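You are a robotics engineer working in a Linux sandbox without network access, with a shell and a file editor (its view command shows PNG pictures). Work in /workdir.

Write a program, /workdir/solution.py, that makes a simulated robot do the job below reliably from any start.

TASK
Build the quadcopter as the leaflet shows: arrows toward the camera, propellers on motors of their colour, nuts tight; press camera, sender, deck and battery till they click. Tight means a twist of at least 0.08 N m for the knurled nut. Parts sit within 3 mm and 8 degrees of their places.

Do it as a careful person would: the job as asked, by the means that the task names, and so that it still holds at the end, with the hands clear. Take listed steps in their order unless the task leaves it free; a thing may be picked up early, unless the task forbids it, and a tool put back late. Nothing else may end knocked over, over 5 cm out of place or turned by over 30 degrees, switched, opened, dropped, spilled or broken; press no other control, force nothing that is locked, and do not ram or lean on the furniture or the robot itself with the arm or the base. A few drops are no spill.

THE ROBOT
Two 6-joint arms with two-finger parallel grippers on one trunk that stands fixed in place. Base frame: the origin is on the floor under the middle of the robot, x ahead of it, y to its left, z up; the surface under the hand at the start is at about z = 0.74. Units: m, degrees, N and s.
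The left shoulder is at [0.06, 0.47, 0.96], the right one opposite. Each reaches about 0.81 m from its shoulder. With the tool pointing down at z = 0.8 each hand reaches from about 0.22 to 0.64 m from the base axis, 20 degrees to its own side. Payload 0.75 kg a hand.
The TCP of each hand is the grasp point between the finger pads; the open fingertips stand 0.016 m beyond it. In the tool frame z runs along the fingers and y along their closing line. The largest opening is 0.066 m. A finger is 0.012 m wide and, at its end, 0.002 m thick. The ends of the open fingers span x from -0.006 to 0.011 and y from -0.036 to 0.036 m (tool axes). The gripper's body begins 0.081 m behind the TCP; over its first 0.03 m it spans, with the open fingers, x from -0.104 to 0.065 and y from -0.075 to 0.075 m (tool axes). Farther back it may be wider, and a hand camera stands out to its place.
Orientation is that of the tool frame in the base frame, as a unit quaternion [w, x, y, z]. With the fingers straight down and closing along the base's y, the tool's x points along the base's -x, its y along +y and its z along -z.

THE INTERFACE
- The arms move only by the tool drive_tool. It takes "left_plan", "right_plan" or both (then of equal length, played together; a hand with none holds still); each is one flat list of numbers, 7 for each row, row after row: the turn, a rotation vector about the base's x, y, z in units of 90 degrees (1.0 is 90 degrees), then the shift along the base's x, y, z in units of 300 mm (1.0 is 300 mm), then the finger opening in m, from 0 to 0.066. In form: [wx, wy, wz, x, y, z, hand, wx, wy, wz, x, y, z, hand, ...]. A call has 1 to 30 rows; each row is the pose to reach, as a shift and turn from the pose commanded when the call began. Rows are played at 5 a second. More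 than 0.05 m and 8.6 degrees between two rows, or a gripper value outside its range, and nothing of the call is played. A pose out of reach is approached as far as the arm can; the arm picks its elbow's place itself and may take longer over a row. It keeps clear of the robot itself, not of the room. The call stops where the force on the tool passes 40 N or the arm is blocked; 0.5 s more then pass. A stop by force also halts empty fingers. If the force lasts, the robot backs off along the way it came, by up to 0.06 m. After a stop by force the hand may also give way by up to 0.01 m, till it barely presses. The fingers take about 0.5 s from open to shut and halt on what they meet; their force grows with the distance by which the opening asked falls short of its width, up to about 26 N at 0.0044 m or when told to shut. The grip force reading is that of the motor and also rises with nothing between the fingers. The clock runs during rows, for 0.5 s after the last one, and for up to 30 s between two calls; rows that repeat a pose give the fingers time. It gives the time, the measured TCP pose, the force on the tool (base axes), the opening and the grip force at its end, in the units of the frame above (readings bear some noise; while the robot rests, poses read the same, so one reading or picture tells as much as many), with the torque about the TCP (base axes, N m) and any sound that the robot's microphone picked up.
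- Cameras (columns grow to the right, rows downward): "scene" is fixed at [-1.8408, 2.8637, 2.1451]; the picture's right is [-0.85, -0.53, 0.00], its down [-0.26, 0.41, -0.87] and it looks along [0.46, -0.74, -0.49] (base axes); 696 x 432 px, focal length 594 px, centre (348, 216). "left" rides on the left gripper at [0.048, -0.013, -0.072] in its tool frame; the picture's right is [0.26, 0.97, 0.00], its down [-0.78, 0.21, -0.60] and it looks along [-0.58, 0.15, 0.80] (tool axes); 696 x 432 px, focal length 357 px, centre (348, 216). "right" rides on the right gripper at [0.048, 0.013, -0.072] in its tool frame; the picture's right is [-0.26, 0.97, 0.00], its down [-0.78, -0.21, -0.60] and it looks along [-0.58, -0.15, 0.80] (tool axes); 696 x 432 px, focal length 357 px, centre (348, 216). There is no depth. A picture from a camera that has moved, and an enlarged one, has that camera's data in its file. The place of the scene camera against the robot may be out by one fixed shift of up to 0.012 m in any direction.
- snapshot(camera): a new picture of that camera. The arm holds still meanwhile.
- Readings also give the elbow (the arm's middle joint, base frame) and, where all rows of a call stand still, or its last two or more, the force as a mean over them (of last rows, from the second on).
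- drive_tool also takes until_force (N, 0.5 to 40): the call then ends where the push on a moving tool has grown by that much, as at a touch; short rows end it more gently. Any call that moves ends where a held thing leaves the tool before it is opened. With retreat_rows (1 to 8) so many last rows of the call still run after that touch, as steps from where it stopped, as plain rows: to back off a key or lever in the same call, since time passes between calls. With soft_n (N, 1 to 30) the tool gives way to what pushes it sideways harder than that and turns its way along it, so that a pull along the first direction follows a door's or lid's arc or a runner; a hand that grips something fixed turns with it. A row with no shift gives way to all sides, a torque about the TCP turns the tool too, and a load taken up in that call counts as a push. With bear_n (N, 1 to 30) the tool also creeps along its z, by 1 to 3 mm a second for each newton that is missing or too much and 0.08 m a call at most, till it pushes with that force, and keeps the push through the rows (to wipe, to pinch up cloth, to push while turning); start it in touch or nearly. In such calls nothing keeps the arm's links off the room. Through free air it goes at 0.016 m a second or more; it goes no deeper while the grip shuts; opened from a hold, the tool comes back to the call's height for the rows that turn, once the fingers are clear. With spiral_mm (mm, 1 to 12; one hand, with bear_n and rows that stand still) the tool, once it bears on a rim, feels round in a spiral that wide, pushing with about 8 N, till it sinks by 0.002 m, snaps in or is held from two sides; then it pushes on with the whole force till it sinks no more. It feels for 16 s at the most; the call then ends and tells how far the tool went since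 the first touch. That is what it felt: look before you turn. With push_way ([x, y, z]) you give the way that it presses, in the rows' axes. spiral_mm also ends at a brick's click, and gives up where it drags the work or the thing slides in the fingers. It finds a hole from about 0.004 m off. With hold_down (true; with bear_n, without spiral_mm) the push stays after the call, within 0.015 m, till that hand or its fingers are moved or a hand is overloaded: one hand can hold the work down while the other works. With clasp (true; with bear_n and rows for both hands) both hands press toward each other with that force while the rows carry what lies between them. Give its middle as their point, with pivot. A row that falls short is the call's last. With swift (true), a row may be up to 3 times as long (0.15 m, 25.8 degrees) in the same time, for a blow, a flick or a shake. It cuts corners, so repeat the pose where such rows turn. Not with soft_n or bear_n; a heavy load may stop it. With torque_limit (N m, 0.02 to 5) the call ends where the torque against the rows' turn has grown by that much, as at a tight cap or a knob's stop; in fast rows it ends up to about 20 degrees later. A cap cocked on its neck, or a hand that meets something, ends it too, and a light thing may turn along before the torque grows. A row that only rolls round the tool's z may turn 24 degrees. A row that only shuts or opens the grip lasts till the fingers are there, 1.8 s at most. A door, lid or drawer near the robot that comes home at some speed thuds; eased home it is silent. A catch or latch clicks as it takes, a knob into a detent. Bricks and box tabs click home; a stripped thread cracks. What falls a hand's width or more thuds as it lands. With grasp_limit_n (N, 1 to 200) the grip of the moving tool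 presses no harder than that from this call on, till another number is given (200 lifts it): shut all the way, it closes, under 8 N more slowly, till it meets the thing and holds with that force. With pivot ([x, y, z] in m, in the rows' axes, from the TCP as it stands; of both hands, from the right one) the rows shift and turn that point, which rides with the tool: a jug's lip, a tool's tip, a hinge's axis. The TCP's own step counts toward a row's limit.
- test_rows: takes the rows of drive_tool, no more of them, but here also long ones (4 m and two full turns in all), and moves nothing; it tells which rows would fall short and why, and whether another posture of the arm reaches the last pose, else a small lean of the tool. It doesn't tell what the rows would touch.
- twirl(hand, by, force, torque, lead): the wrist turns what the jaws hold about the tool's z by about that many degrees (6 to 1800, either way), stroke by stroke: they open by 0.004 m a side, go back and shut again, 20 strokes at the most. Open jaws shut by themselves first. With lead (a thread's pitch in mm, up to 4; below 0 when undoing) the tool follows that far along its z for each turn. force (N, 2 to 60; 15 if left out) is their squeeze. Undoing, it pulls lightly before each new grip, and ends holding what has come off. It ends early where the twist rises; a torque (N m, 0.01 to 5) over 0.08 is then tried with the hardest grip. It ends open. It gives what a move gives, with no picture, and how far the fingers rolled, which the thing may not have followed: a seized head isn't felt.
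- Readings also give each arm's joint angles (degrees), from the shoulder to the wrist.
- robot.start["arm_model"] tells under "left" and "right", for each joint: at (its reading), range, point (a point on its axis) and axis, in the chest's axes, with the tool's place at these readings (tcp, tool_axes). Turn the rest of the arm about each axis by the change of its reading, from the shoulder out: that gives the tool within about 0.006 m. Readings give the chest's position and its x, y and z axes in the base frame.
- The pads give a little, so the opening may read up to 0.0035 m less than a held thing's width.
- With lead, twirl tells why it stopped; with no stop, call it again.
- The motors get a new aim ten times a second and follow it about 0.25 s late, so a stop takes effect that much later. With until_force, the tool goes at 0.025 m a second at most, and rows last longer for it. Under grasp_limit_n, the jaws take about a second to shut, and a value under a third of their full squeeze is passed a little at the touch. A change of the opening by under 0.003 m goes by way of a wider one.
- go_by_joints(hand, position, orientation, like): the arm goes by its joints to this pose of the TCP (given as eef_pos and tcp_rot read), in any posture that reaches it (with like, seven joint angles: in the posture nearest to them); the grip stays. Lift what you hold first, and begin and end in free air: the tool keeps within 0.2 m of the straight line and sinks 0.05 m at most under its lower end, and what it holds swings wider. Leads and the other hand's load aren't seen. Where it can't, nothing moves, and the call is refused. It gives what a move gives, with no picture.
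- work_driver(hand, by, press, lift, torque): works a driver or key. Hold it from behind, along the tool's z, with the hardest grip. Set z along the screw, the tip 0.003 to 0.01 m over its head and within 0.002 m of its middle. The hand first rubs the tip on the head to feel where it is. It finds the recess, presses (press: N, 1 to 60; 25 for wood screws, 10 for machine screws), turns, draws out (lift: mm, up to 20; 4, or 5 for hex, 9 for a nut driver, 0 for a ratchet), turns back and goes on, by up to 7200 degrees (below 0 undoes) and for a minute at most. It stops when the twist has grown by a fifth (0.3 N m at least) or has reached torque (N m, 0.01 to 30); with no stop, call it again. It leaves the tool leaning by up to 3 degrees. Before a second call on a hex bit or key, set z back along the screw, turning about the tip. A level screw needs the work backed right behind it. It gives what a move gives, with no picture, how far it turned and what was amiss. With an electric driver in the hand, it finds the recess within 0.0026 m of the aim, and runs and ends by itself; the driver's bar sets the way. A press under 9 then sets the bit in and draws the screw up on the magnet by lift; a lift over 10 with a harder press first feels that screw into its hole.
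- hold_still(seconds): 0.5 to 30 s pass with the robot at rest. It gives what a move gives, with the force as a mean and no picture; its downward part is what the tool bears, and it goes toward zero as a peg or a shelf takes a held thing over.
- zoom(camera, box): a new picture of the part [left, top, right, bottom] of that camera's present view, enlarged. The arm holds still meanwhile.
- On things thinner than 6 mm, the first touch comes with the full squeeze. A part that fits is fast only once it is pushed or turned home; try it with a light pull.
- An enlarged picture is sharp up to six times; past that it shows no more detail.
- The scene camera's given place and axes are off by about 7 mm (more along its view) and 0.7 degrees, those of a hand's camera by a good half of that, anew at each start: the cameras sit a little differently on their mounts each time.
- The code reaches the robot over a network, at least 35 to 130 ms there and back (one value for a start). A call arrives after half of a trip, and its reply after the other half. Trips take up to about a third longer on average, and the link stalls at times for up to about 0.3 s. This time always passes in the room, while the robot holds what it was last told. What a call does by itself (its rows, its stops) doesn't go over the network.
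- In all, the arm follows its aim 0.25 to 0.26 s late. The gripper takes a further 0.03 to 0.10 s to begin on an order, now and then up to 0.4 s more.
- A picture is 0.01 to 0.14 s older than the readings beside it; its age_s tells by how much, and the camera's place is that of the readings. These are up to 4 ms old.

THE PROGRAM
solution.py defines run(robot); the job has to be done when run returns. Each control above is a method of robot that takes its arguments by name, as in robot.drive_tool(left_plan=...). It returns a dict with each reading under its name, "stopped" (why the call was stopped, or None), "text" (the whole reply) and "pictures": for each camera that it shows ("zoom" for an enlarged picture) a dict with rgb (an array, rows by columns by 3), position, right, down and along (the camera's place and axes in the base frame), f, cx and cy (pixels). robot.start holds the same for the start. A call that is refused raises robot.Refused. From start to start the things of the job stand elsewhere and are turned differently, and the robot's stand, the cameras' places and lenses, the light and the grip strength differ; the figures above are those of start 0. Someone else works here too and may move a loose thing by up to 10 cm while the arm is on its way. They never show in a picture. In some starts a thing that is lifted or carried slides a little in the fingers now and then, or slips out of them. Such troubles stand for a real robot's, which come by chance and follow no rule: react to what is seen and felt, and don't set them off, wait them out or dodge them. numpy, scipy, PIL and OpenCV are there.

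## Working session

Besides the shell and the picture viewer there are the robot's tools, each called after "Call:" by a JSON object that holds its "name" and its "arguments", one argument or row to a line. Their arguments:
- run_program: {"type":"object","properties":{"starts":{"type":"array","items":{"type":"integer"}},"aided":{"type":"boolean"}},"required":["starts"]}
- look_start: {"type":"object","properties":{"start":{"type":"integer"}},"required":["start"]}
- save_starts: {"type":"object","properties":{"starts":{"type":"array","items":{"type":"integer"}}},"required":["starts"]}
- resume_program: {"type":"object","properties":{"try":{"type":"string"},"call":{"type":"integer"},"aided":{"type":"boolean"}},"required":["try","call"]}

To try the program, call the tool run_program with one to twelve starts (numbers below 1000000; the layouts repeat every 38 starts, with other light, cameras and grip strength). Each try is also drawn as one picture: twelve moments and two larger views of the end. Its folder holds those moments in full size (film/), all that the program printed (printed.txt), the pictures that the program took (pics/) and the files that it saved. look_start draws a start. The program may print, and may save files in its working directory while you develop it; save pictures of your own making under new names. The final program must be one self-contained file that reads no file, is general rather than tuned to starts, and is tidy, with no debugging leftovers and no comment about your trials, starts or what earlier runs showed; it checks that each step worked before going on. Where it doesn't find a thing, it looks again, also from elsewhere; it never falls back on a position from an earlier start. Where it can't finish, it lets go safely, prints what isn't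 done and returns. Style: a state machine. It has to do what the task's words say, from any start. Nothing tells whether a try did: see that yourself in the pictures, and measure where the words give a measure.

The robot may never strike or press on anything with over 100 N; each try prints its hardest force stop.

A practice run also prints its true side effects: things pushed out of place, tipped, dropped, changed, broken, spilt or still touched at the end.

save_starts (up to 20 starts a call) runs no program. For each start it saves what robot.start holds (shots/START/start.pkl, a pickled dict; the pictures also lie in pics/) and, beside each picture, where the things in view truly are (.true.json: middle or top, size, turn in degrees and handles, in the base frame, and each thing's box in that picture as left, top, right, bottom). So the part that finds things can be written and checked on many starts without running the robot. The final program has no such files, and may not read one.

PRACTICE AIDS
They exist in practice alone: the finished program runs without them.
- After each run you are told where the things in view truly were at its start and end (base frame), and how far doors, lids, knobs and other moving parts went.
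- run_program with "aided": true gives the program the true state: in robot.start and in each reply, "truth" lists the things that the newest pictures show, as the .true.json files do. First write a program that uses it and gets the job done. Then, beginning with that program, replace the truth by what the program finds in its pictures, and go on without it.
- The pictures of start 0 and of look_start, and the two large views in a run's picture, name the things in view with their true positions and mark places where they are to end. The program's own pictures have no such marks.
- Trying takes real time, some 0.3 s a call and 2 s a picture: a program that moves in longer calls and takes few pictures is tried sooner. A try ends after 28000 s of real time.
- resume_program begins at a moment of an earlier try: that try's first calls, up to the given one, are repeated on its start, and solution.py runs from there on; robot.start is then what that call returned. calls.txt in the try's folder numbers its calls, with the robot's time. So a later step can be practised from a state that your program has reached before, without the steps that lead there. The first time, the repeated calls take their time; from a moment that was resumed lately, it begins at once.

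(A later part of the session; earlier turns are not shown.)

```bash
cd /workdir && cat src/a_geom.py src/b_solids.py src/c_shapes.py
```

```text
"""Builds the quadcopter of the leaflet with two soft arms and their hand cameras.

Lengths are in mm and poses are 4 x 4 matrices in the base frame. Every part has its origin in
the middle of its underside, z up and its front toward -y.
"""
import itertools

import cv2
import numpy as np
from scipy.spatial import ConvexHull, cKDTree
from scipy.spatial.transform import Rotation

cv2.setNumThreads(1)

# ---------------------------------------------------------------------------- geometry

TABLE = 740.0
UP = np.array([0.0, 0.0, 1.0])


def unit(v):
    v = np.asarray(v, float)
    return v / (np.linalg.norm(v, axis=-1, keepdims=True) + 1e-12)


def norm(v):
    return float(np.linalg.norm(v))


def turn(vector):
    """The rotation matrix of a rotation vector in degrees."""
    return cv2.Rodrigues(np.radians(np.asarray(vector, float)))[0]


def turn_vector(R):
    return np.degrees(Rotation.from_matrix(R).as_rotvec())


def rx(angle):
    return turn([angle, 0, 0])


def ry(angle):
    return turn([0, angle, 0])


def rz(angle):
    return turn([0, 0, angle])


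def pose(p=(0, 0, 0), R=None):
    T = np.eye(4)
    T[:3, 3] = p
    if R is not None:
        T[:3, :3] = R
    return T


def inv(T):
    return pose(-T[:3, :3].T @ T[:3, 3], T[:3, :3].T)


def apply(T, points):
    return np.asarray(points, float) @ T[:3, :3].T + T[:3, 3]


def shifted(T, shift):
    return pose(T[:3, 3] + shift, T[:3, :3])


def nudged(T, step):
    """T turned about its own origin by step[:3] and shifted by step[3:], in base axes."""
    return pose(T[:3, 3] + step[3:], turn(step[:3]) @ T[:3, :3])


def difference(A, B):
    """The step that nudges B into A."""
    return np.r_[turn_vector(A[:3, :3] @ B[:3, :3].T), A[:3, 3] - B[:3, 3]]


def yaw_of(T):
    return float(np.degrees(np.arctan2(T[1, 0] - T[0, 1], T[0, 0] + T[1, 1])))


def tilt_of(T):
    return float(np.degrees(np.arccos(np.clip(T[2, 2], -1, 1))))


def wrapped(angle):
    return (angle + 180.0) % 360.0 - 180.0


def swing(a, b):
    """The least rotation that takes direction a to direction b."""
    a, b = unit(a), unit(b)
    axis = np.cross(a, b)
    return turn(unit(axis) * np.degrees(np.arctan2(norm(axis), a @ b)))


def spread(tilt, yaw, side, height):
    """The covariance of a pose, from standard deviations in base axes."""
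    return np.diag(np.square([tilt, tilt, yaw, side, side, height], dtype=float))


# ---------------------------------------------------------------------------- kinematics

HANDS = ('left', 'right')
SIDE = {'left': 1.0, 'right': -1.0}
SHOULDER = {'left': np.array([60.0, 470.0, 960.0]), 'right': np.array([60.0, -470.0, 960.0])}
JOINT_SIGN = {'left': np.array([-1.0, 1, 1, -1, 1, -1]), 'right': np.ones(6)}
JOINT_LOW = np.array([-175.0, -104, 2, -175, -105, -175])
JOINT_HIGH = np.array([175.0, 70, 178, 175, 126, 175])
JOINT_AXES = np.eye(3)[[2, 1, 1, 2, 1, 2]]
LINKS = np.array([[0, 0, 0], [59.5, 0, 300], [0, 0, 200], [0, 0, 100], [0, 0, 104.7], [0, 0, 95]])


def link_poses(hand, q):
    """The pose of each link at its joint, and last that of the tool."""
    p, R, poses = SHOULDER[hand], np.eye(3), []
    for axis, angle, link in zip(JOINT_AXES, q, LINKS):
        R = R @ turn(axis * angle)
        poses.append(pose(p, R))
        p = p + R @ link
    return poses + [pose(p, R)]


def forward(hand, q):
    return link_poses(hand, q)[-1]


def inverse(hand, T):
    """Elbow-up joint angles for one tool pose or a stack of them; NaN where out of reach."""
    R = T[..., :3, :3]
    w = T[..., :3, 3] - 199.7 * R[..., 2] - SHOULDER[hand]
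    upper, fore, crank = np.hypot(59.5, 300), 300.0, np.arctan2(59.5, 300)
    out = np.hypot(w[..., 0], w[..., 1])
    cosine = (out ** 2 + w[..., 2] ** 2 - upper ** 2 - fore ** 2) / (2 * upper * fore)
    bend = np.arccos(np.where(np.abs(cosine) <= 1, cosine, np.nan))
    q1 = np.arctan2(w[..., 1], w[..., 0])
    q2 = (np.arctan2(out, w[..., 2]) - crank
          - np.arctan2(fore * np.sin(bend), upper + fore * np.cos(bend)))
    q3 = bend + crank
    c1, s1, c, s = np.cos(q1), np.sin(q1), np.cos(q2 + q3), np.sin(q2 + q3)
    forearm = np.stack([np.stack([c1 * c, s1 * c, -s], -1), np.stack([-s1, c1, 0 * s], -1),
                        np.stack([c1 * s, s1 * s, c], -1)], -2)
    M = forearm @ R
    q4 = np.arctan2(M[..., 1, 2], M[..., 0, 2])
    q5 = np.arccos(np.clip(M[..., 2, 2], -1, 1))
    q6 = np.arctan2(M[..., 2, 1], -M[..., 2, 0])
    return np.degrees(np.stack([q1, q2, q3, q4, q5, q6], -1))


def nominal_mount(hand):
    """The camera's pose in the tool frame."""
    return pose([48.3, -12.9 * SIDE[hand], -73.0], rz(165 * SIDE[hand]) @ ry(36.7) @ rz(-90))


def jacobian(hand, q, point):
    """The turn of the tool and the shift of a point that rides with it, per degree of each joint."""
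    links = np.array(link_poses(hand, q)[:6])
    axes = np.einsum('nij,nj->ni', links[:, :3, :3], JOINT_AXES)
    return np.c_[axes, np.radians(np.cross(axes, point - links[:, :3, 3]))].T


def slack(hand, q):
    """How far each joint sags under gravity, and how far friction keeps it behind its aim."""
    links = np.array(link_poses(hand, q))
    joints = links[:, :3, 3]
    middles = np.r_[(joints[:5] + joints[1:6]) / 2, joints[5:6]]
    weights = 9.81e-3 * np.array([0, 0.8, 0.35, 0.4, 0.15, 0.8])
    load = np.array([links[i, :3, :3] @ JOINT_AXES[i]
                     @ np.cross(UP, weights[i:] @ (middles[i:] - joints[i])) for i in range(6)])
    return (load * [0, 0.141, 0.107, 0.7, 0.3, 0],
            np.array([0.1, 0.33 + 0.064 * load[1], 0.44, 0.17, 0.22, 0.22]))
# ---------------------------------------------------------------------------- solids

(ANY, HOLE, METAL, DARK, GREY, WHITE, RED, ORANGE, YELLOW, GREEN, BLUE, PURPLE,
 WOOD) = MATERIALS = range(13)


class Hull:
    """A convex solid. Its edges are sampled as (point, tangent, two face normals)."""

    def __init__(self, corners, material, traced=True):
        self.corners = np.asarray(corners, float)
        self.material, self.traced = material, traced
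        hull = ConvexHull(self.corners)
        _, first, face = np.unique(hull.equations.round(5) + 0.0, axis=0, return_index=True,
                                   return_inverse=True)
        self.normals, self.offsets = hull.equations[first, :3], -hull.equations[first, 3]
        edges = {}
        for i, (triangle, others) in enumerate(zip(hull.simplices, hull.neighbors)):
            for k, j in enumerate(others):
                if hull.equations[i, :3] @ hull.equations[j, :3] < 0.9999:
                    edges[tuple(sorted(np.delete(triangle, k)))] = face[i], face[j]
        rows = []
        for (a, b), (f, g) in sorted(edges.items()):
            a, b = self.corners[a], self.corners[b]
            count = int(norm(b - a) / 1.0 + 0.37)
            rows += [[a + (b - a) * (k + 0.5) / count, unit(b - a), self.normals[f],
                      self.normals[g]] for k in range(count)]
        self.samples = np.array(rows).reshape(-1, 4, 3)

    def edges(self, eye):
        return self.samples

    def hit(self, eye, rays):
        """Depth and surface normal where each ray enters."""
        slope = rays @ self.normals.T
        depth = (self.offsets - self.normals @ eye) / np.where(slope == 0, 1e-12, slope)
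        entry = np.where(slope < 0, depth, -np.inf)
        near, far = entry.max(1), np.where(slope >= 0, depth, np.inf).min(1)
        return np.where((near < far) & (far > 0), near, np.inf), self.normals[entry.argmax(1)]

    def distance(self, points):
        return (points @ self.normals.T - self.offsets).max(1)


class Round:
    """A cylinder along the z axis of its pose."""

    def __init__(self, T, radius, height, material, traced=True):
        self.T, self.back, self.radius, self.height = T, inv(T), radius, height
        self.material, self.traced = material, traced
        angle = np.linspace(0, 2 * np.pi, max(20, int(6.3 * radius + 0.37)), endpoint=False)
        out = np.c_[np.cos(angle), np.sin(angle), 0 * angle] @ T[:3, :3].T
        axis = np.broadcast_to(T[:3, 2], out.shape)
        self.samples = np.concatenate([
            np.stack([T[:3, 3] + radius * out + z * axis, np.cross(axis, out), out, way * axis], 1)
            for z, way in ((height, 1), (0, -1))])
        self.corners = self.samples[:, 0]

    def edges(self, eye):
        x, y, _ = apply(self.back, eye)
        half = np.arccos(min(1.0, self.radius / (np.hypot(x, y) + 1e-9)))
        count = int(self.height + 0.37)
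        rows = [self.samples]
        for angle in np.arctan2(y, x) + np.array([-half, half]):
            foot = apply(self.T, [self.radius * np.cos(angle), self.radius * np.sin(angle), 0])
            P = foot + np.outer((np.arange(count) + 0.5) * self.height / max(count, 1),
                                self.T[:3, 2])
            rows.append(np.stack([P, P * 0 + self.T[:3, 2], unit(eye - P), unit(P - eye)], 1))
        return np.concatenate(rows)

    def hit(self, eye, rays):
        e, d = apply(self.back, eye), rays @ self.T[:3, :3] + 1e-12
        a, b = d[:, 0] ** 2 + d[:, 1] ** 2, d[:, :2] @ e[:2]
        square = b * b - a * (e[:2] @ e[:2] - self.radius ** 2)
        root = np.sqrt(np.maximum(square, 0))
        lids = np.sort([-e[2] / d[:, 2], (self.height - e[2]) / d[:, 2]], axis=0)
        near, far = np.maximum((-b - root) / a, lids[0]), np.minimum((-b + root) / a, lids[1])
        normal = np.where((near > lids[0])[:, None],
                          (e + near[:, None] * d) * [1, 1, 0] / self.radius,
                          -np.sign(d[:, 2:]) * UP)
        return (np.where((square > 0) & (near < far) & (far > 0), near, np.inf),
                normal @ self.T[:3, :3].T)

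    def distance(self, points):
        p = apply(self.back, points)
        return np.maximum(np.hypot(p[:, 0], p[:, 1]) - self.radius,
                          np.maximum(-p[:, 2], p[:, 2] - self.height))


def prism(outline, low, high, material, traced=True, T=np.eye(4)):
    return Hull(apply(T, [[x, y, z] for z in (low, high) for x, y in outline]), material, traced)


def box(x, y, half_x, half_y, low, high, material, traced=True, T=np.eye(4)):
    outline = [(x + i * half_x, y + j * half_y) for i, j in ((-1, -1), (1, -1), (1, 1), (-1, 1))]
    return prism(outline, low, high, material, traced, T)


def rod(x, y, radius, low, high, material, traced=True, T=np.eye(4)):
    return Round(T @ pose([x, y, low]), radius, high - low, material, traced)


def hole(x, y, radius, z):
    return rod(x, y, radius, z - 0.02, z + 0.02, HOLE)


def arrow(tip, neck, tail, head, stem, z):
    return [prism([(0, tip), (head, neck), (-head, neck)], z - 0.5, z + 0.02, WHITE),
            box(0, (neck + tail) / 2, stem, (tail - neck) / 2, z - 0.5, z + 0.02, WHITE)]


class Shape:
    """A rigid set of solids."""

    def __init__(self, solids):
        self.solids = solids
        self.corners = np.concatenate([s.corners for s in solids])
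        self.middle = (self.corners.min(0) + self.corners.max(0)) / 2
        self.radius = np.linalg.norm(self.corners - self.middle, axis=1).max()
        self.middles = np.array([(s.corners.min(0) + s.corners.max(0)) / 2 for s in solids])
        self.radii = np.array([np.linalg.norm(s.corners - m, axis=1).max() + 0.1
                               for s, m in zip(solids, self.middles)])

    def edges(self, eye):
        """All edge samples, and the solid that each belongs to."""
        parts = [(s.edges(eye), i) for i, s in enumerate(self.solids) if s.traced]
        return (np.concatenate([e for e, _ in parts]),
                np.concatenate([np.full(len(e), i) for e, i in parts]))

    def cast(self, T, eye, rays):
        """Depth, solid, material and normal of the first hit of each ray, with the shape at T."""
        eye, rays = apply(inv(T), eye), rays @ T[:3, :3]
        depth, solid = np.full(len(rays), np.inf), np.full(len(rays), -1)
        normal = np.zeros((len(rays), 3))
        toward = self.middles - eye
        near = (toward ** 2).sum(1) - (unit(rays) @ toward.T) ** 2 < self.radii ** 2
        for i in np.flatnonzero(near.any(0)):
            which = np.flatnonzero(near[:, i])
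            d, n = self.solids[i].hit(eye, rays[which])
            nearer = d < depth[which]
            which = which[nearer]
            depth[which], solid[which], normal[which] = d[nearer], i, n[nearer]
        return depth, solid, np.array([s.material for s in self.solids] + [ANY])[solid], normal
# ---------------------------------------------------------------------------- the gripper

OPEN = 66.0
TIP = np.array([3.5, 0.0, 16.0])


def finger_solids(width, grow=0.0, length=48.0, traced=False):
    """The tapered ends of the two fingers and their roots, in the tool frame."""
    def section(back, bulge=0.0):
        return [[x, width / 2 + y, TIP[2] - back + (grow if back == 0 else 0)]
                for x in (-1.5 - 0.355 * back - grow, 8.5 + 0.204 * back + bulge + grow)
                for y in (0.098 * back - grow, min(1.55 + 0.435 * back, 25.5) + grow)]

    end = np.array(section(0) + section(length))
    root = np.array(section(47) + section(56, 9.5) + section(66, 10) + section(80))
    return [Hull(corners * [1, side, 1], DARK, traced and corners is end)
            for corners in (end, root) for side in (-1, 1)]


# ---------------------------------------------------------------------------- the kit

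CORNERS = ((-1, -1), (1, -1), (1, 1), (-1, 1))
PLATE, MOTOR_TOP = 11.0, 30.0
STACK_PINS = [(15.25 * i, 15.25 * j) for i, j in CORNERS]
DECK_PINS = [(17.0 * i, 46.0 * j) for i, j in CORNERS]
MOTORS = [(82.0 * i, 82.0 * j) for i, j in CORNERS]
MOTOR_COLOURS = (BLUE, GREEN, BLUE, GREEN)


def fence(y, half_x, half_y, wall, low, high, material):
    return [solid for i in (-1, 1) for solid in (
        box(i * (half_x + wall / 2), y, wall / 2, half_y, low, high, material),
        box(0, y + i * (half_y + wall / 2), half_x + wall, wall / 2, low, high, material))]


def carbon(outline, low, high, T=np.eye(4)):
    """A carbon plate: its sides mirror the table, so only its top face is traced."""
    return [prism(outline, high - 0.1, high, DARK, T=T),
            prism(outline, low, high - 0.1, METAL, False, T)]


def frame_solids(colours):
    half = [(15, -77), (23.9, -52), (23.9, 52), (16, 76)]
    solids = carbon(half + [(-x, y) for x, y in half], 6, PLATE)
    for (x, y), colour in zip(MOTORS, colours):
        solids += carbon([(20, 6.9), (20, -6.9), (105, -6.9), (105, 6.9)], 6, 10.8,
                         pose(R=rz(np.degrees(np.arctan2(y, x)))))
        solids += [rod(x, y, 15.3, 10.7, 10.8, DARK), rod(x, y, 15.3, 6, 10.7, METAL, False),
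                   rod(x, y, 13.9, 10.8, 26.4, METAL, False), rod(x, y, 13.9, 26.4, 28.9, colour),
                   rod(x, y, 13, 28.4, MOTOR_TOP, colour), rod(x, y, 2.4, MOTOR_TOP, 46, METAL)]
        solids += [box(9, 0, 2.47, 2.08, 29.6, MOTOR_TOP + 0.02, DARK,
                       T=pose([x, y, 0], rz(60 * k))) for k in range(6)]
    solids += [rod(x, y, 1.45, PLATE, 30.7, METAL) for x, y in STACK_PINS]
    solids += [rod(x, y, 1.95, PLATE, 44, METAL) for x, y in DECK_PINS]
    solids += fence(-64, 9.95, 8.45, 2.4, PLATE, 14.8, ORANGE)
    solids += [box(11.55 * i, -64, 0.8, 7.9, 14.6, 18.8, ORANGE) for i in (-1, 1)]
    solids += fence(64, 12.45, 7.45, 2.1, PLATE, 15.9, GREY)
    return solids + arrow(-40.75, -33.9, -28.7, 5.5, 1.95, PLATE)


def grommets(material):
    return [solid for x, y in STACK_PINS
            for solid in (rod(x, y, 3.1, 0, 5.65, material), hole(x, y, 1.7, 5.65))]


def power_board_solids():
    solids = [box(0, 0, 21.95, 20.95, 1.9, 3.55, RED), box(0, 0, 11.55, 13.85, 3.55, 4.9, RED)]
    for i in (-1, 1):
        solids.append(box(5 * i, 18.1, 3.05, 2.65, 3.3, 3.65, METAL))
        solids += [box(17.5 * i, 7 * k, 2.3, 2.7, 3.3, 4.6, DARK) for k in (-1, 0, 1)]
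    return solids + grommets(DARK) + arrow(-9.3, -0.87, 5.6, 6.7, 2.4, 4.9)


def flight_board_solids():
    return [box(0, 0, 18.95, 18.95, 1.95, 3.55, BLUE), box(15, 0, 2.3, 6.1, 3.55, 5.2, WHITE),
            box(0, 0, 5.05, 5.05, 3.55, 4.6, DARK, T=pose([0, 5, 0], rz(45))),
            box(-14.4, 0, 3, 4.2, 3.55, 5.8, METAL),
            *grommets(YELLOW), *arrow(-15.5, -8.4, -3, 5.7, 2.05, 3.55)]


def spacer_solids():
    return [box(0, 0, 19, 19, 0, 5, ORANGE), hole(0, 0, 10.9, 5),
            *[hole(x, y, 1.92, 5) for x, y in STACK_PINS]]


def camera_solids():
    lens = pose([0, 0, 12.2], rx(90))
    return [box(0, 0, 9.45, 7.9, 0, 19.9, WHITE), rod(0, 0, 5.4, 7.9, 12.5, DARK, T=lens),
            rod(0, 0, 6.95, 12.5, 18.1, DARK, T=lens)]


def sender_solids():
    return [box(0, 0, 12, 6.9, 0, 14.3, METAL), rod(0, 0, 3, 14.3, 20, METAL, False),
            rod(0, 0, 1.5, 20, 35.1, DARK), rod(0, 0, 5.55, 35.1, 42.2, RED),
            rod(0, 0, 4.3, 41.7, 44.1, RED)]


def deck_solids():
    return [*carbon([(22 * i, 54 * j) for i, j in CORNERS], 0, 3),
            *fence(0, 17.9, 36.45, 3, 3, 12, ORANGE), *[hole(x, y, 2.7, 3) for x, y in DECK_PINS]]


def battery_solids():
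    return [box(0, 0, 17.2, 35.7, 0.5, 29.6, YELLOW), box(0, -35.6, 7.8, 0.5, 16.3, 24.6, DARK)]


def propeller_solids(colour):
    pitch = 1 if colour == BLUE else -1
    stations = ((6, 3.2, 1.7), (12, 3.7, 2.5), (20, 5.65, 3.0), (30, 6.95, 2.8), (42, 6.9, 2.2),
                (54, 5.3, 1.35), (60, 3.75, 0.85), (63.3, 1.0, 0.1))
    cuts = [[[x, way * pitch * y, 4 + way * z + skin] for way in (-1, 1) for skin in (-0.2, 0.2)]
            for x, y, z in stations]
    return [rod(0, 0, 6.85, 0, 7.9, colour), hole(0, 0, 2.47, 7.9),
            *[Hull(np.array(a + b) * [way, way, 1], colour)
              for way in (-1, 1) for a, b in zip(cuts, cuts[1:])]]


def tube_solids(radius, bore, height, material):
    return [rod(0, 0, radius, 0, height, material), hole(0, 0, bore, height), hole(0, 0, bore, 0)]


FRAMES = [Shape(frame_solids(colours)) for colours in (MOTOR_COLOURS, MOTOR_COLOURS[::-1])]
TRAY = np.array([130.0, 150.0])
RIM = Shape(fence(0, *TRAY - 3.2, 3.2, 0, 14, GREY) + [box(0, 0, *TRAY - 3, 0, 4, GREY, False)])
ELECTRONICS_RESTS = Shape([*[box(x, 54, 3, 30, 4, 11, GREY) for x in (-87, -63)],
                           *[box(70, y, 10, 10, 4, 11, GREY) for y in (-95, -25, 45)],
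                           *[rod(x, y, 2, 4, 14, GREY) for x in (-90, -46) for y in (-100, -50)]])


class Kind:
    """What there is to know about one kind of part.

    mark: the colour that gives it away, where that is, and the size range of its patch.
    period: the turn after which it looks the same; reversible: so it does upside down.
    twins: the turns after which it only has the same outline.
    rests: the ways it can lie besides upright; lean: how far from level it tends to lie.
    holds: (closing axis, width, fingertip heights with the best first).
    entry: how far above its seat it meets the first pin or wall.
    """

    def __init__(self, name, solids, mark, holds, entry, period=360, reversible=False, rests=(),
                 twins=(), lean=0.5, clicks=False):
        self.name, self.shape, self.holds, self.entry = name, Shape(solids), holds, entry
        self.colour, self.mark, self.sizes = mark[0], np.array(mark[1], float), mark[2:]
        self.period, self.reversible, self.clicks = period, reversible, clicks
        self.rests, self.twins, self.lean = [np.eye(3), *rests], twins, lean
        self.height = self.shape.corners[:, 2].max()


POWER_BOARD = Kind('power board', power_board_solids(), (RED, (0, 0, 4), 30, 62),
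                   [(0, 43.9, (-0.5, 0.8)), (1, 41.9, (-0.5, 0.8))], 21, twins=(90, 180, 270))
SPACER = Kind('spacer', spacer_solids(), (ORANGE, (0, 0, 3), 30, 60),
              [(0, 38, (1.5,)), (1, 38, (1.5,))], 15.4, period=90)
FLIGHT_BOARD = Kind('flight board', flight_board_solids(), (BLUE, (0, 0, 3), 25, 56),
                    [(0, 37.9, (-0.5, 0.8)), (1, 37.9, (-0.5, 0.8))], 10.4, twins=(90, 180, 270))
CAMERA = Kind('camera', camera_solids(), (WHITE, (0, 0, 10), 12, 45),
              [(0, 18.9, (12, 15.5))], 7.8, rests=(rx(-90), ry(90), ry(-90), ry(180)), clicks=True)
SENDER = Kind('sender', sender_solids(), (RED, (0, 0, 40), 7, 24),
              [(0, 24, (8, 11)), (1, 13.8, (8, 11))], 4.9, period=180, rests=(rx(90), ry(90)),
              clicks=True)
STANDOFF = Kind('standoff', tube_solids(4.95, 2.4, 28, PURPLE), (PURPLE, (0, 0, 14), 7, 60),
                [(None, 9.9, (18, 22))], 35, period=0, reversible=True, rests=(rx(90),))
DECK = Kind('deck', deck_solids(), (ORANGE, (0, 0, 8), 65, 105), [(0, 41.8, (6, 8.5))], 7,
            period=180, lean=5, clicks=True)
PROPELLERS = {colour: Kind(name + ' propeller', propeller_solids(colour),
                           (colour, (0, 0, 4), 105, 145), [(1, 13.7, (3,))], 17, period=180)
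              for name, colour in (('blue', BLUE), ('green', GREEN))}
NUT = Kind('nut', tube_solids(8.3, 2.5, 12, METAL), (HOLE, (0, 0, 12), 1.5, 10),
           [(None, 16.6, (4, 7.5))], 9, period=0, reversible=True)
BATTERY = Kind('battery', battery_solids(), (YELLOW, (0, 0, 18), 62, 115), [(0, 34.4, (16, 21))], 9,
               twins=(180,), lean=2, clicks=True)
KIT = {BATTERY: 1, DECK: 1, POWER_BOARD: 1, SPACER: 1, FLIGHT_BOARD: 1, PROPELLERS[BLUE]: 2,
       PROPELLERS[GREEN]: 2, SENDER: 1, STANDOFF: 4, NUT: 4, CAMERA: 1}
```

```bash
cd /workdir && cat src/d_vision.py src/e_arm.py
```

```text
# ---------------------------------------------------------------------------- pictures

WOOD_COLOUR = np.array([196.0, 150.0, 101.0])


def ramp(value, zero, one):
    return np.clip((value - zero) / (one - zero), 0, 1)


def colour_table():
    """How well each of 64 ** 3 white-balanced colours suits each material."""
    level = (np.arange(64, dtype=np.float32) * 4 + 2) / 255
    rgb = np.stack(np.meshgrid(level, level, level, indexing='ij'), -1).reshape(1, -1, 3)
    hue, sat, val = cv2.cvtColor(rgb, cv2.COLOR_RGB2HSV)[0].T

    def tint(low, high, soft, pale):
        off = np.abs(wrapped(hue - (low + high) / 2)) - (high - low) / 2
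        return ramp(off, soft, 0) * ramp(sat, pale - 0.12, pale) * ramp(sat * val, 0.03, 0.08)

    plain = np.maximum(ramp(sat, 0.4, 0.25), ramp(val, 0.35, 0.2))
    return np.array([np.ones_like(hue), np.ones_like(hue), np.ones_like(hue),
                     plain * ramp(val, 0.95, 0.6), plain, plain * ramp(val, 0.2, 0.4),
                     tint(-14, 6, 6, 0.4), tint(9, 23, 5, 0.52), tint(44, 62, 6, 0.45),
                     tint(85, 150, 15, 0.3), tint(205, 238, 10, 0.38), tint(258, 335, 14, 0.3),
                     tint(26, 39, 5, 0.33)], np.float32)


SUITS = colour_table()


def suits(material, rgb):
    """How well colours suit a material, from 0 to 1."""
    level = rgb.astype(np.int32) >> 2
    return SUITS[material, level[..., 0] << 12 | level[..., 1] << 6 | level[..., 2]]


def white_balance(pictures):
    """Channel gains that give the table's wood its usual hue."""
    rgb = np.concatenate([p[::4, ::4].reshape(-1, 3) for p in pictures]).astype(np.float32)
    hue, sat, val = cv2.cvtColor(rgb[None] / 255, cv2.COLOR_RGB2HSV)[0].T
    wood = (hue > 20) & (hue < 44) & (sat > 0.3) & (val > 0.35) & (val < 0.97)
    if wood.sum() < 200:
        return np.ones(3)
    gain = np.median(WOOD_COLOUR / rgb[wood].clip(1) * rgb[wood, 1:2], axis=0)
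    return gain / gain[1]


class View:
    """A hand camera's picture with that camera's pose (x right, y down, z along the view)."""

    def __init__(self, picture, gain, mount, tool, fingers=None):
        self.f, self.centre = picture['f'], np.array([picture['cx'], picture['cy']]) - 0.5
        self.rgb = cv2.convertScaleAbs(
            cv2.GaussianBlur(picture['rgb'] * np.float32(gain), (0, 0), 0.7))
        self.size = np.array(self.rgb.shape[1::-1])
        self.mount, self.fingers = mount, fingers
        self.move(tool)

    def move(self, tool):
        self.tool, self.T = tool, tool @ self.mount
        self.eye = self.T[:3, 3]

    def project(self, points):
        local = (np.asarray(points, float) - self.eye) @ self.T[:3, :3]
        depth = np.maximum(local[..., 2], 1e-3)
        return self.centre + self.f * local[..., :2] / depth[..., None], depth

    def rays(self, pixels):
        flat = (np.asarray(pixels, float) - self.centre) / self.f
        return flat @ self.T[:3, :2].T + self.T[:3, 2]

    def on_plane(self, pixels, z):
        rays = self.rays(pixels)
        return self.eye + rays * (z - self.eye[2]) / np.minimum(rays[..., 2:], -1e-3)

    def inside(self, pixels, margin=4):
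        return ((pixels > margin) & (pixels < self.size - 1 - margin)).all(-1)

    def clear(self, points):
        """Which points are in the picture and not behind the fingers."""
        pixels, depth = self.project(points)
        free = self.inside(pixels)
        if self.fingers:
            free[free] = self.fingers.cast(self.tool, self.eye, self.rays(pixels[free]))[0] > depth[free]
        return free

    def at(self, pixels):
        """The colours of the nearest pixels."""
        whole = np.clip(np.rint(pixels), 0, self.size - 1).astype(np.int32)
        return self.rgb.reshape(-1, 3)[whole[..., 1] * self.size[0] + whole[..., 0]]


# ---------------------------------------------------------------------------- fitting shapes

def edge_worth(inner, outer, step, inner_colour, outer_colour):
    """How much a colour step looks like the edge between an inner and an outer material."""
    size = np.sqrt((step ** 2).sum(-1))
    worth = size ** 2 / (size ** 2 + 22.0 ** 2)
    worth = worth * (0.03 + suits(inner, inner_colour)) * (0.1 + 0.9 * suits(outer, outer_colour))
    worth *= 1 - 0.85 * ((inner >= RED) & (outer == ANY)) * suits(inner, outer_colour)
    brighter = ((inner == DARK) & (outer == ANY) | (outer == WHITE) & (inner != WHITE)
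                | (inner == DARK) & (outer == GREY))
    darker = (inner == WHITE) & (outer != WHITE) & (outer != ANY)
    rise = step.sum(-1)
    return worth * np.where(brighter & (rise < 0) | darker & (rise > 0), 0.25, 1)


class Outline:
    """The edges of a shape that a view should show, with the materials on their two sides."""

    def __init__(self, shape, T, view, others=(), most=900):
        self.view = view
        eye = apply(inv(T), view.eye)
        samples, solid = shape.edges(eye)
        facing = np.einsum('nkj,nj->nk', samples[:, 2:], eye - samples[:, 0]).max(1) > 0
        pixels, depth = view.project(apply(T, samples[:, 0]))
        index = np.flatnonzero(facing & view.inside(pixels))
        if len(index):
            share = min(view.f / np.median(depth[index]) / 1.5, 1.6 * most / len(index))
            index = index[(np.arange(len(index)) * share) % 1 < share]
        samples, solid, pixels, depth = samples[index], solid[index], pixels[index], depth[index]
        self.points, self.tangents = samples[:, 0], samples[:, 1]
        normal = self.place(T)[1]
        rays = view.rays(np.concatenate([pixels - 0.6 * normal, pixels + 0.6 * normal]))
        hit, which, material, face = shape.cast(T, view.eye, rays)
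        for other, place in others:
            d, _, m, _ = other.cast(place, view.eye, rays)
            nearer = d < hit - 0.05
            hit[nearer], which[nearer], material[nearer] = d[nearer], -2, m[nearer]
        hit, which, material = hit.reshape(2, -1), which.reshape(2, -1), material.reshape(2, -1)
        face = face.reshape(2, -1, 3)
        slack = 0.3 + 3.0 * depth / view.f
        own = (which == solid) & (np.abs(hit - depth) < 1.5 + slack)
        hidden = ((which != solid) & (hit < depth - slack)).any(0)
        flush = (material[0] == material[1]) & ((face[0] * face[1]).sum(1) > 0.9)
        keep = own.any(0) & ~hidden & ~flush & view.clear(apply(T, self.points))
        keep &= (material != DARK).any(0)
        self.index, self.solid, self.points = index[keep], solid[keep], self.points[keep]
        self.tangents = np.where(own[0, :, None], self.tangents, -self.tangents)[keep]
        self.inner, self.outer = np.where(own[0], material, material[::-1])[:, keep]
        lit = np.where(own[0], face @ T[2, :3], face[::-1] @ T[2, :3])[:, keep].clip(0)
        faint = (self.inner == self.outer) | (self.inner == METAL) | (self.inner == WHITE)
        contrast = np.where(self.inner == self.outer, np.abs(lit[0] - lit[1]), lit[0])
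        self.weight = np.where(faint, 0.35 + 0.65 * contrast, 1.0)

    def place(self, T):
        """Pixels, outward normals and depths of the samples with the shape at T."""
        pixels, depth = self.view.project(apply(T, self.points))
        along = unit(self.view.project(apply(T, self.points + 0.05 * self.tangents))[0] - pixels)
        return pixels, along[:, ::-1] * [1, -1], depth

    def scores(self, T, shifts, gap=2.0, most=160):
        """The mean edge worth for each shift of the outline in the picture."""
        some = slice(None, None, len(self.points) // most + 1)
        pixels, normal, _ = self.place(T)
        a = self.view.at((pixels - gap * normal)[some, None] + shifts)
        b = self.view.at((pixels + gap * normal)[some, None] + shifts)
        worth = edge_worth(self.inner[some, None], self.outer[some, None], np.float32(b) - a, a, b)
        return self.weight[some] @ worth / (self.weight[some].sum() + 3)

    def measure(self, T, reach):
        """Finds the candidate edges across each sample."""
        self.pixels, self.normal, _ = self.place(T)
        steps = np.arange(-reach - 2, reach + 3)
        line = self.pixels[:, None] + steps[:, None] * self.normal[:, None]
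        along = (self.normal[:, ::-1] * [1, -1])[:, None]
        rgb = sum(np.float32(cv2.remap(self.view.rgb, np.float32(line + k * along), None,
                                       cv2.INTER_CUBIC, borderMode=cv2.BORDER_REPLICATE))
                  for k in (-1, 0, 1)) / 3
        colour = self.view.at(line)
        step = rgb[:, 2:] - rgb[:, :-2]
        size = np.linalg.norm(step, axis=2)
        before, here, after = size[:, :-2], size[:, 1:-1], size[:, 2:]
        peak = (here >= before) & (here > after)
        self.offsets = steps[2:-2] + peak * 0.5 * (after - before) / np.maximum(
            2 * here - before - after, 1e-6)
        self.worth = peak * edge_worth(self.inner[:, None], self.outer[:, None], step[:, 1:-1],
                                       colour[:, :-4], colour[:, 4:])
        self.worth *= np.sqrt(here / (cv2.dilate(here, np.ones((1, 7))) + 1e-6))

    def residuals(self, T, width):
        """Distance to the likeliest edge, its weight and the Jacobian, for each sample."""
        world = apply(T, self.points)
        pixels, depth = self.view.project(world)
        miss = self.offsets - ((pixels - self.pixels) * self.normal).sum(1, keepdims=True)
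        likely = self.worth * np.exp(-0.5 * (miss / width) ** 2)
        rows, best = np.arange(len(miss)), likely.argmax(1)
        slant = -((pixels - self.view.centre) * self.normal).sum(1) / self.view.f
        pull = np.c_[self.normal, slant] @ self.view.T[:3, :3].T * (self.view.f / depth)[:, None]
        jacobian = np.c_[np.radians(np.cross(world - T[:3, 3], pull)), pull]
        return miss[rows, best], likely[rows, best] * self.weight, jacobian


class Fit:
    """A fitted pose, its covariance, the share of the expected edges found, and their number."""

    def __init__(self, T, cov, quality=0.0, support=0.0, outlines=()):
        self.T, self.cov, self.quality, self.support = T, cov, quality, support
        self.outlines = outlines


def refine(shape, T, views, prior, cov, others=(), rounds=((6, 3.0, 1.5), (3, 1.2, 0.8))):
    """Slides a shape (or one for each view) from T onto the edges, under a Gaussian prior."""
    stiffness = np.linalg.inv(cov)
    shapes = shape if isinstance(shape, list) else [shape] * len(views)
    result = Fit(T, cov)
    for reach, wide, narrow in rounds:
        outlines = [Outline(s, T, view, others) for s, view in zip(shapes, views)]
        outlines = [o for o in outlines if len(o.points) > 5]
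        if not outlines:
            return Fit(T, cov)
        for outline in outlines:
            outline.measure(T, reach)
        for width in np.geomspace(wide, narrow, 6):
            miss, weight, J = map(np.concatenate, zip(*[o.residuals(T, width) for o in outlines]))
            trust = weight / width ** 2
            H = J.T @ (J * trust[:, None]) + stiffness
            T = nudged(T, np.linalg.solve(H, J.T @ (trust * miss)
                                          + stiffness @ difference(prior, T)))
        expected = sum(o.weight.sum() for o in outlines)
        result = Fit(T, np.linalg.inv(H), weight.sum() / (expected + 3), weight.sum(), outlines)
    return result


def sweep(shape, guesses, view, cov, reach, others=()):
    """Shifts each guessed pose over the picture by up to reach mm; the best come first."""
    found = []
    for T in guesses:
        outline = Outline(shape, T, view, others, most=250)
        if len(outline.points) < 8:
            continue
        middle = apply(T, outline.points.mean(0))
        pixel, depth = view.project(middle)
        span = reach * view.f / depth
        pitch = max(2.0, span / 12)
        line = np.arange(-np.ceil(span / pitch), np.ceil(span / pitch) + 1) * pitch
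        shifts = np.stack(np.meshgrid(line, line), -1).reshape(-1, 2)
        shifts = shifts[np.linalg.norm(shifts, axis=1) <= span + pitch]
        score = outline.scores(T, shifts, gap=0.5 + 0.75 * pitch)
        score *= 1 - 0.1 * (shifts ** 2).sum(1) / (span + pitch) ** 2
        J = (view.project(middle + np.eye(3))[0] - pixel).T
        move = cov[3:, 3:] @ J.T @ np.linalg.solve(J @ cov[3:, 3:] @ J.T, shifts[score.argmax()])
        found.append((score.max(), shifted(T, move), T))
    return sorted(found, key=lambda item: -item[0])


def locate(shape, guesses, views, cov, reach, others=(), tries=2):
    """The best fit of a shape near any of the guessed poses."""
    best = Fit(guesses[0], cov)
    for _, T, guess in sweep(shape, guesses, views[0], cov, reach, others)[:tries]:
        fit = refine(shape, T, views, guess, cov, others)
        if fit.quality > best.quality:
            best = fit
    return best
# ---------------------------------------------------------------------------- one arm

COMPLIANCE = np.array([0.12, 0.141, 0.107, 0.7, 0.45, 0.7])


class Arm:
    """Drives one arm by its joints, against their sag, friction and zero offsets."""

    def __init__(self, robot, hand):
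        self.robot, self.hand = robot, hand
        self.offsets, self.mount, self.gain = np.zeros(6), nominal_mount(hand), np.ones(3)
        self.bias = np.zeros(6)
        self.opening = OPEN
        self.read(robot.start)
        self.aim = self.q.copy()
        self.goal = self.q.copy()

    def read(self, reply):
        hand = self.hand
        q = np.array(reply[hand + '_joint angles'])[[0, 1, 3, 4, 5, 6]] * JOINT_SIGN[hand]
        place = forward(hand, q)[:3, 3]
        J = jacobian(hand, q, place)[3:]
        miss = 1e3 * np.array(reply[hand + '_eef_pos']) - place
        self.q = q + J.T @ np.linalg.solve(J @ J.T + 12 * np.eye(3), miss)
        self.width = 1e3 * reply[hand + '_width']
        self.force = np.array(reply[hand + '_contact_force'])
        self.text, self.stopped = reply['text'], reply['stopped']

    @property
    def tool(self):
        return forward(self.hand, self.q + self.offsets)

    def joints_for(self, T):
        return inverse(self.hand, T) - self.offsets

    def reaches(self, T, bend=38.0):
        """Whether a pose, or each of a stack, is within reach with room to spare."""
        q = self.joints_for(T)
        return ((q > JOINT_LOW + 6) & (q < JOINT_HIGH - 6)).all(-1) & (q[..., 2] > bend) & (
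            q[..., 4] > 20) & (np.abs(q[..., 3]) < 80)

    def aim_for(self, q, step):
        """The aim that brings the joints to q by this step."""
        sag, band = slack(self.hand, q)
        return q - sag - self.bias + band * np.clip(step / [0.1, 0.15, 0.4, 0.2, 0.2, 0.4], -1, 1)

    def play(self, aims, openings=None, **options):
        """Plays joint aims as rows; False if the call was stopped."""
        openings = [self.opening] * len(aims) if openings is None else openings
        for first in range(0, len(aims), 30):
            start, rows = forward(self.hand, self.aim), []
            for aim, opening in list(zip(aims, openings))[first:first + 30]:
                step = difference(forward(self.hand, aim), start)
                rows += [*step[:3] / 90, *step[3:] / 300, opening / 1e3]
                self.aim, self.opening = aim, opening
            self.read(self.robot.drive_tool(**{self.hand + '_plan': [float(v) for v in rows]},
                                            **options))
            if self.stopped:
                self.aim = self.aim_for(self.q, np.zeros(6))
                return False
        return True

    def steps(self, a, b, least=1):
        """Aims from a to b, each within one row's reach of the last."""
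        for count in itertools.count(least):
            aims = np.linspace(a, b, count + 1)
            poses = [forward(self.hand, aim) for aim in aims]
            gaps = np.array([difference(*pair) for pair in zip(poses, poses[1:])]).reshape(-1, 2, 3)
            if (np.linalg.norm(gaps, axis=2) < [8.2, 47]).all() and np.abs(b - a).max() < 20 * count:
                return list(aims[1:])

    def follow(self, path, pace=40.0, opening=None, free=True, **options):
        """Goes through joint poses at pace mm a row. A free move also teaches the joints' bias."""
        aims, last = [self.aim], self.q
        for q in path:
            shift = norm(forward(self.hand, q)[:3, 3] - forward(self.hand, last)[:3, 3])
            aims += self.steps(aims[-1], self.aim_for(q, q - last), 1 + int(shift / pace))
            last = q
        self.goal = last
        done = self.play(aims[1:], None if opening is None else [opening] * len(aims), **options)
        if done and free:
            self.bias = self.bias + 0.3 * np.clip(self.q - last, -0.6, 0.6)
        return done

    def bearing(self, force, point, slide=(0, 0, 0)):
        """The aim that presses a point straight down from here, while the wrist alone turns it
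        by slide[0] degrees and shifts it by slide[1:]."""
        J = jacobian(self.hand, self.q + self.offsets, point)
        wrist = J[2:5, 3:]
        step = np.r_[0, 0, 0, np.linalg.solve(wrist.T @ wrist + 0.03 * np.eye(3), wrist.T @ slide)]
        push = -force * np.degrees(J[5]) / 1e3 * COMPLIANCE
        return self.aim_for(self.q + step, step + [0, np.sign(force), 0, 0, 0, 0]) + push

    def bear(self, force, point, slide=(0, 0, 0), rows=1):
        return self.play(self.steps(self.aim, self.bearing(force, point, slide), rows))

    def jump(self, T):
        """Goes to a pose in free air by the robot's own joint move, which also resets the aim."""
        q = self.joints_for(T)
        self.bias = np.zeros(6)
        aim = self.aim_for(q, q - self.q)
        T = forward(self.hand, aim)
        turned = np.roll(Rotation.from_matrix(T[:3, :3]).as_quat(), 1)
        self.read(self.robot.go_by_joints(hand=self.hand, position=(T[:3, 3] / 1e3).tolist(),
                                          orientation=turned.tolist()))
        self.aim, self.goal = aim, q

    def look(self):
        picture = self.robot.snapshot(camera=self.hand)['pictures'][self.hand]
        view = View(picture, self.gain, self.mount, self.tool, Shape(finger_solids(self.width, 0.8)))
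        view.hand, view.q = self.hand, self.q
        return view

    def grip(self, opening, **options):
        return self.play([self.aim], [opening], **options)
```

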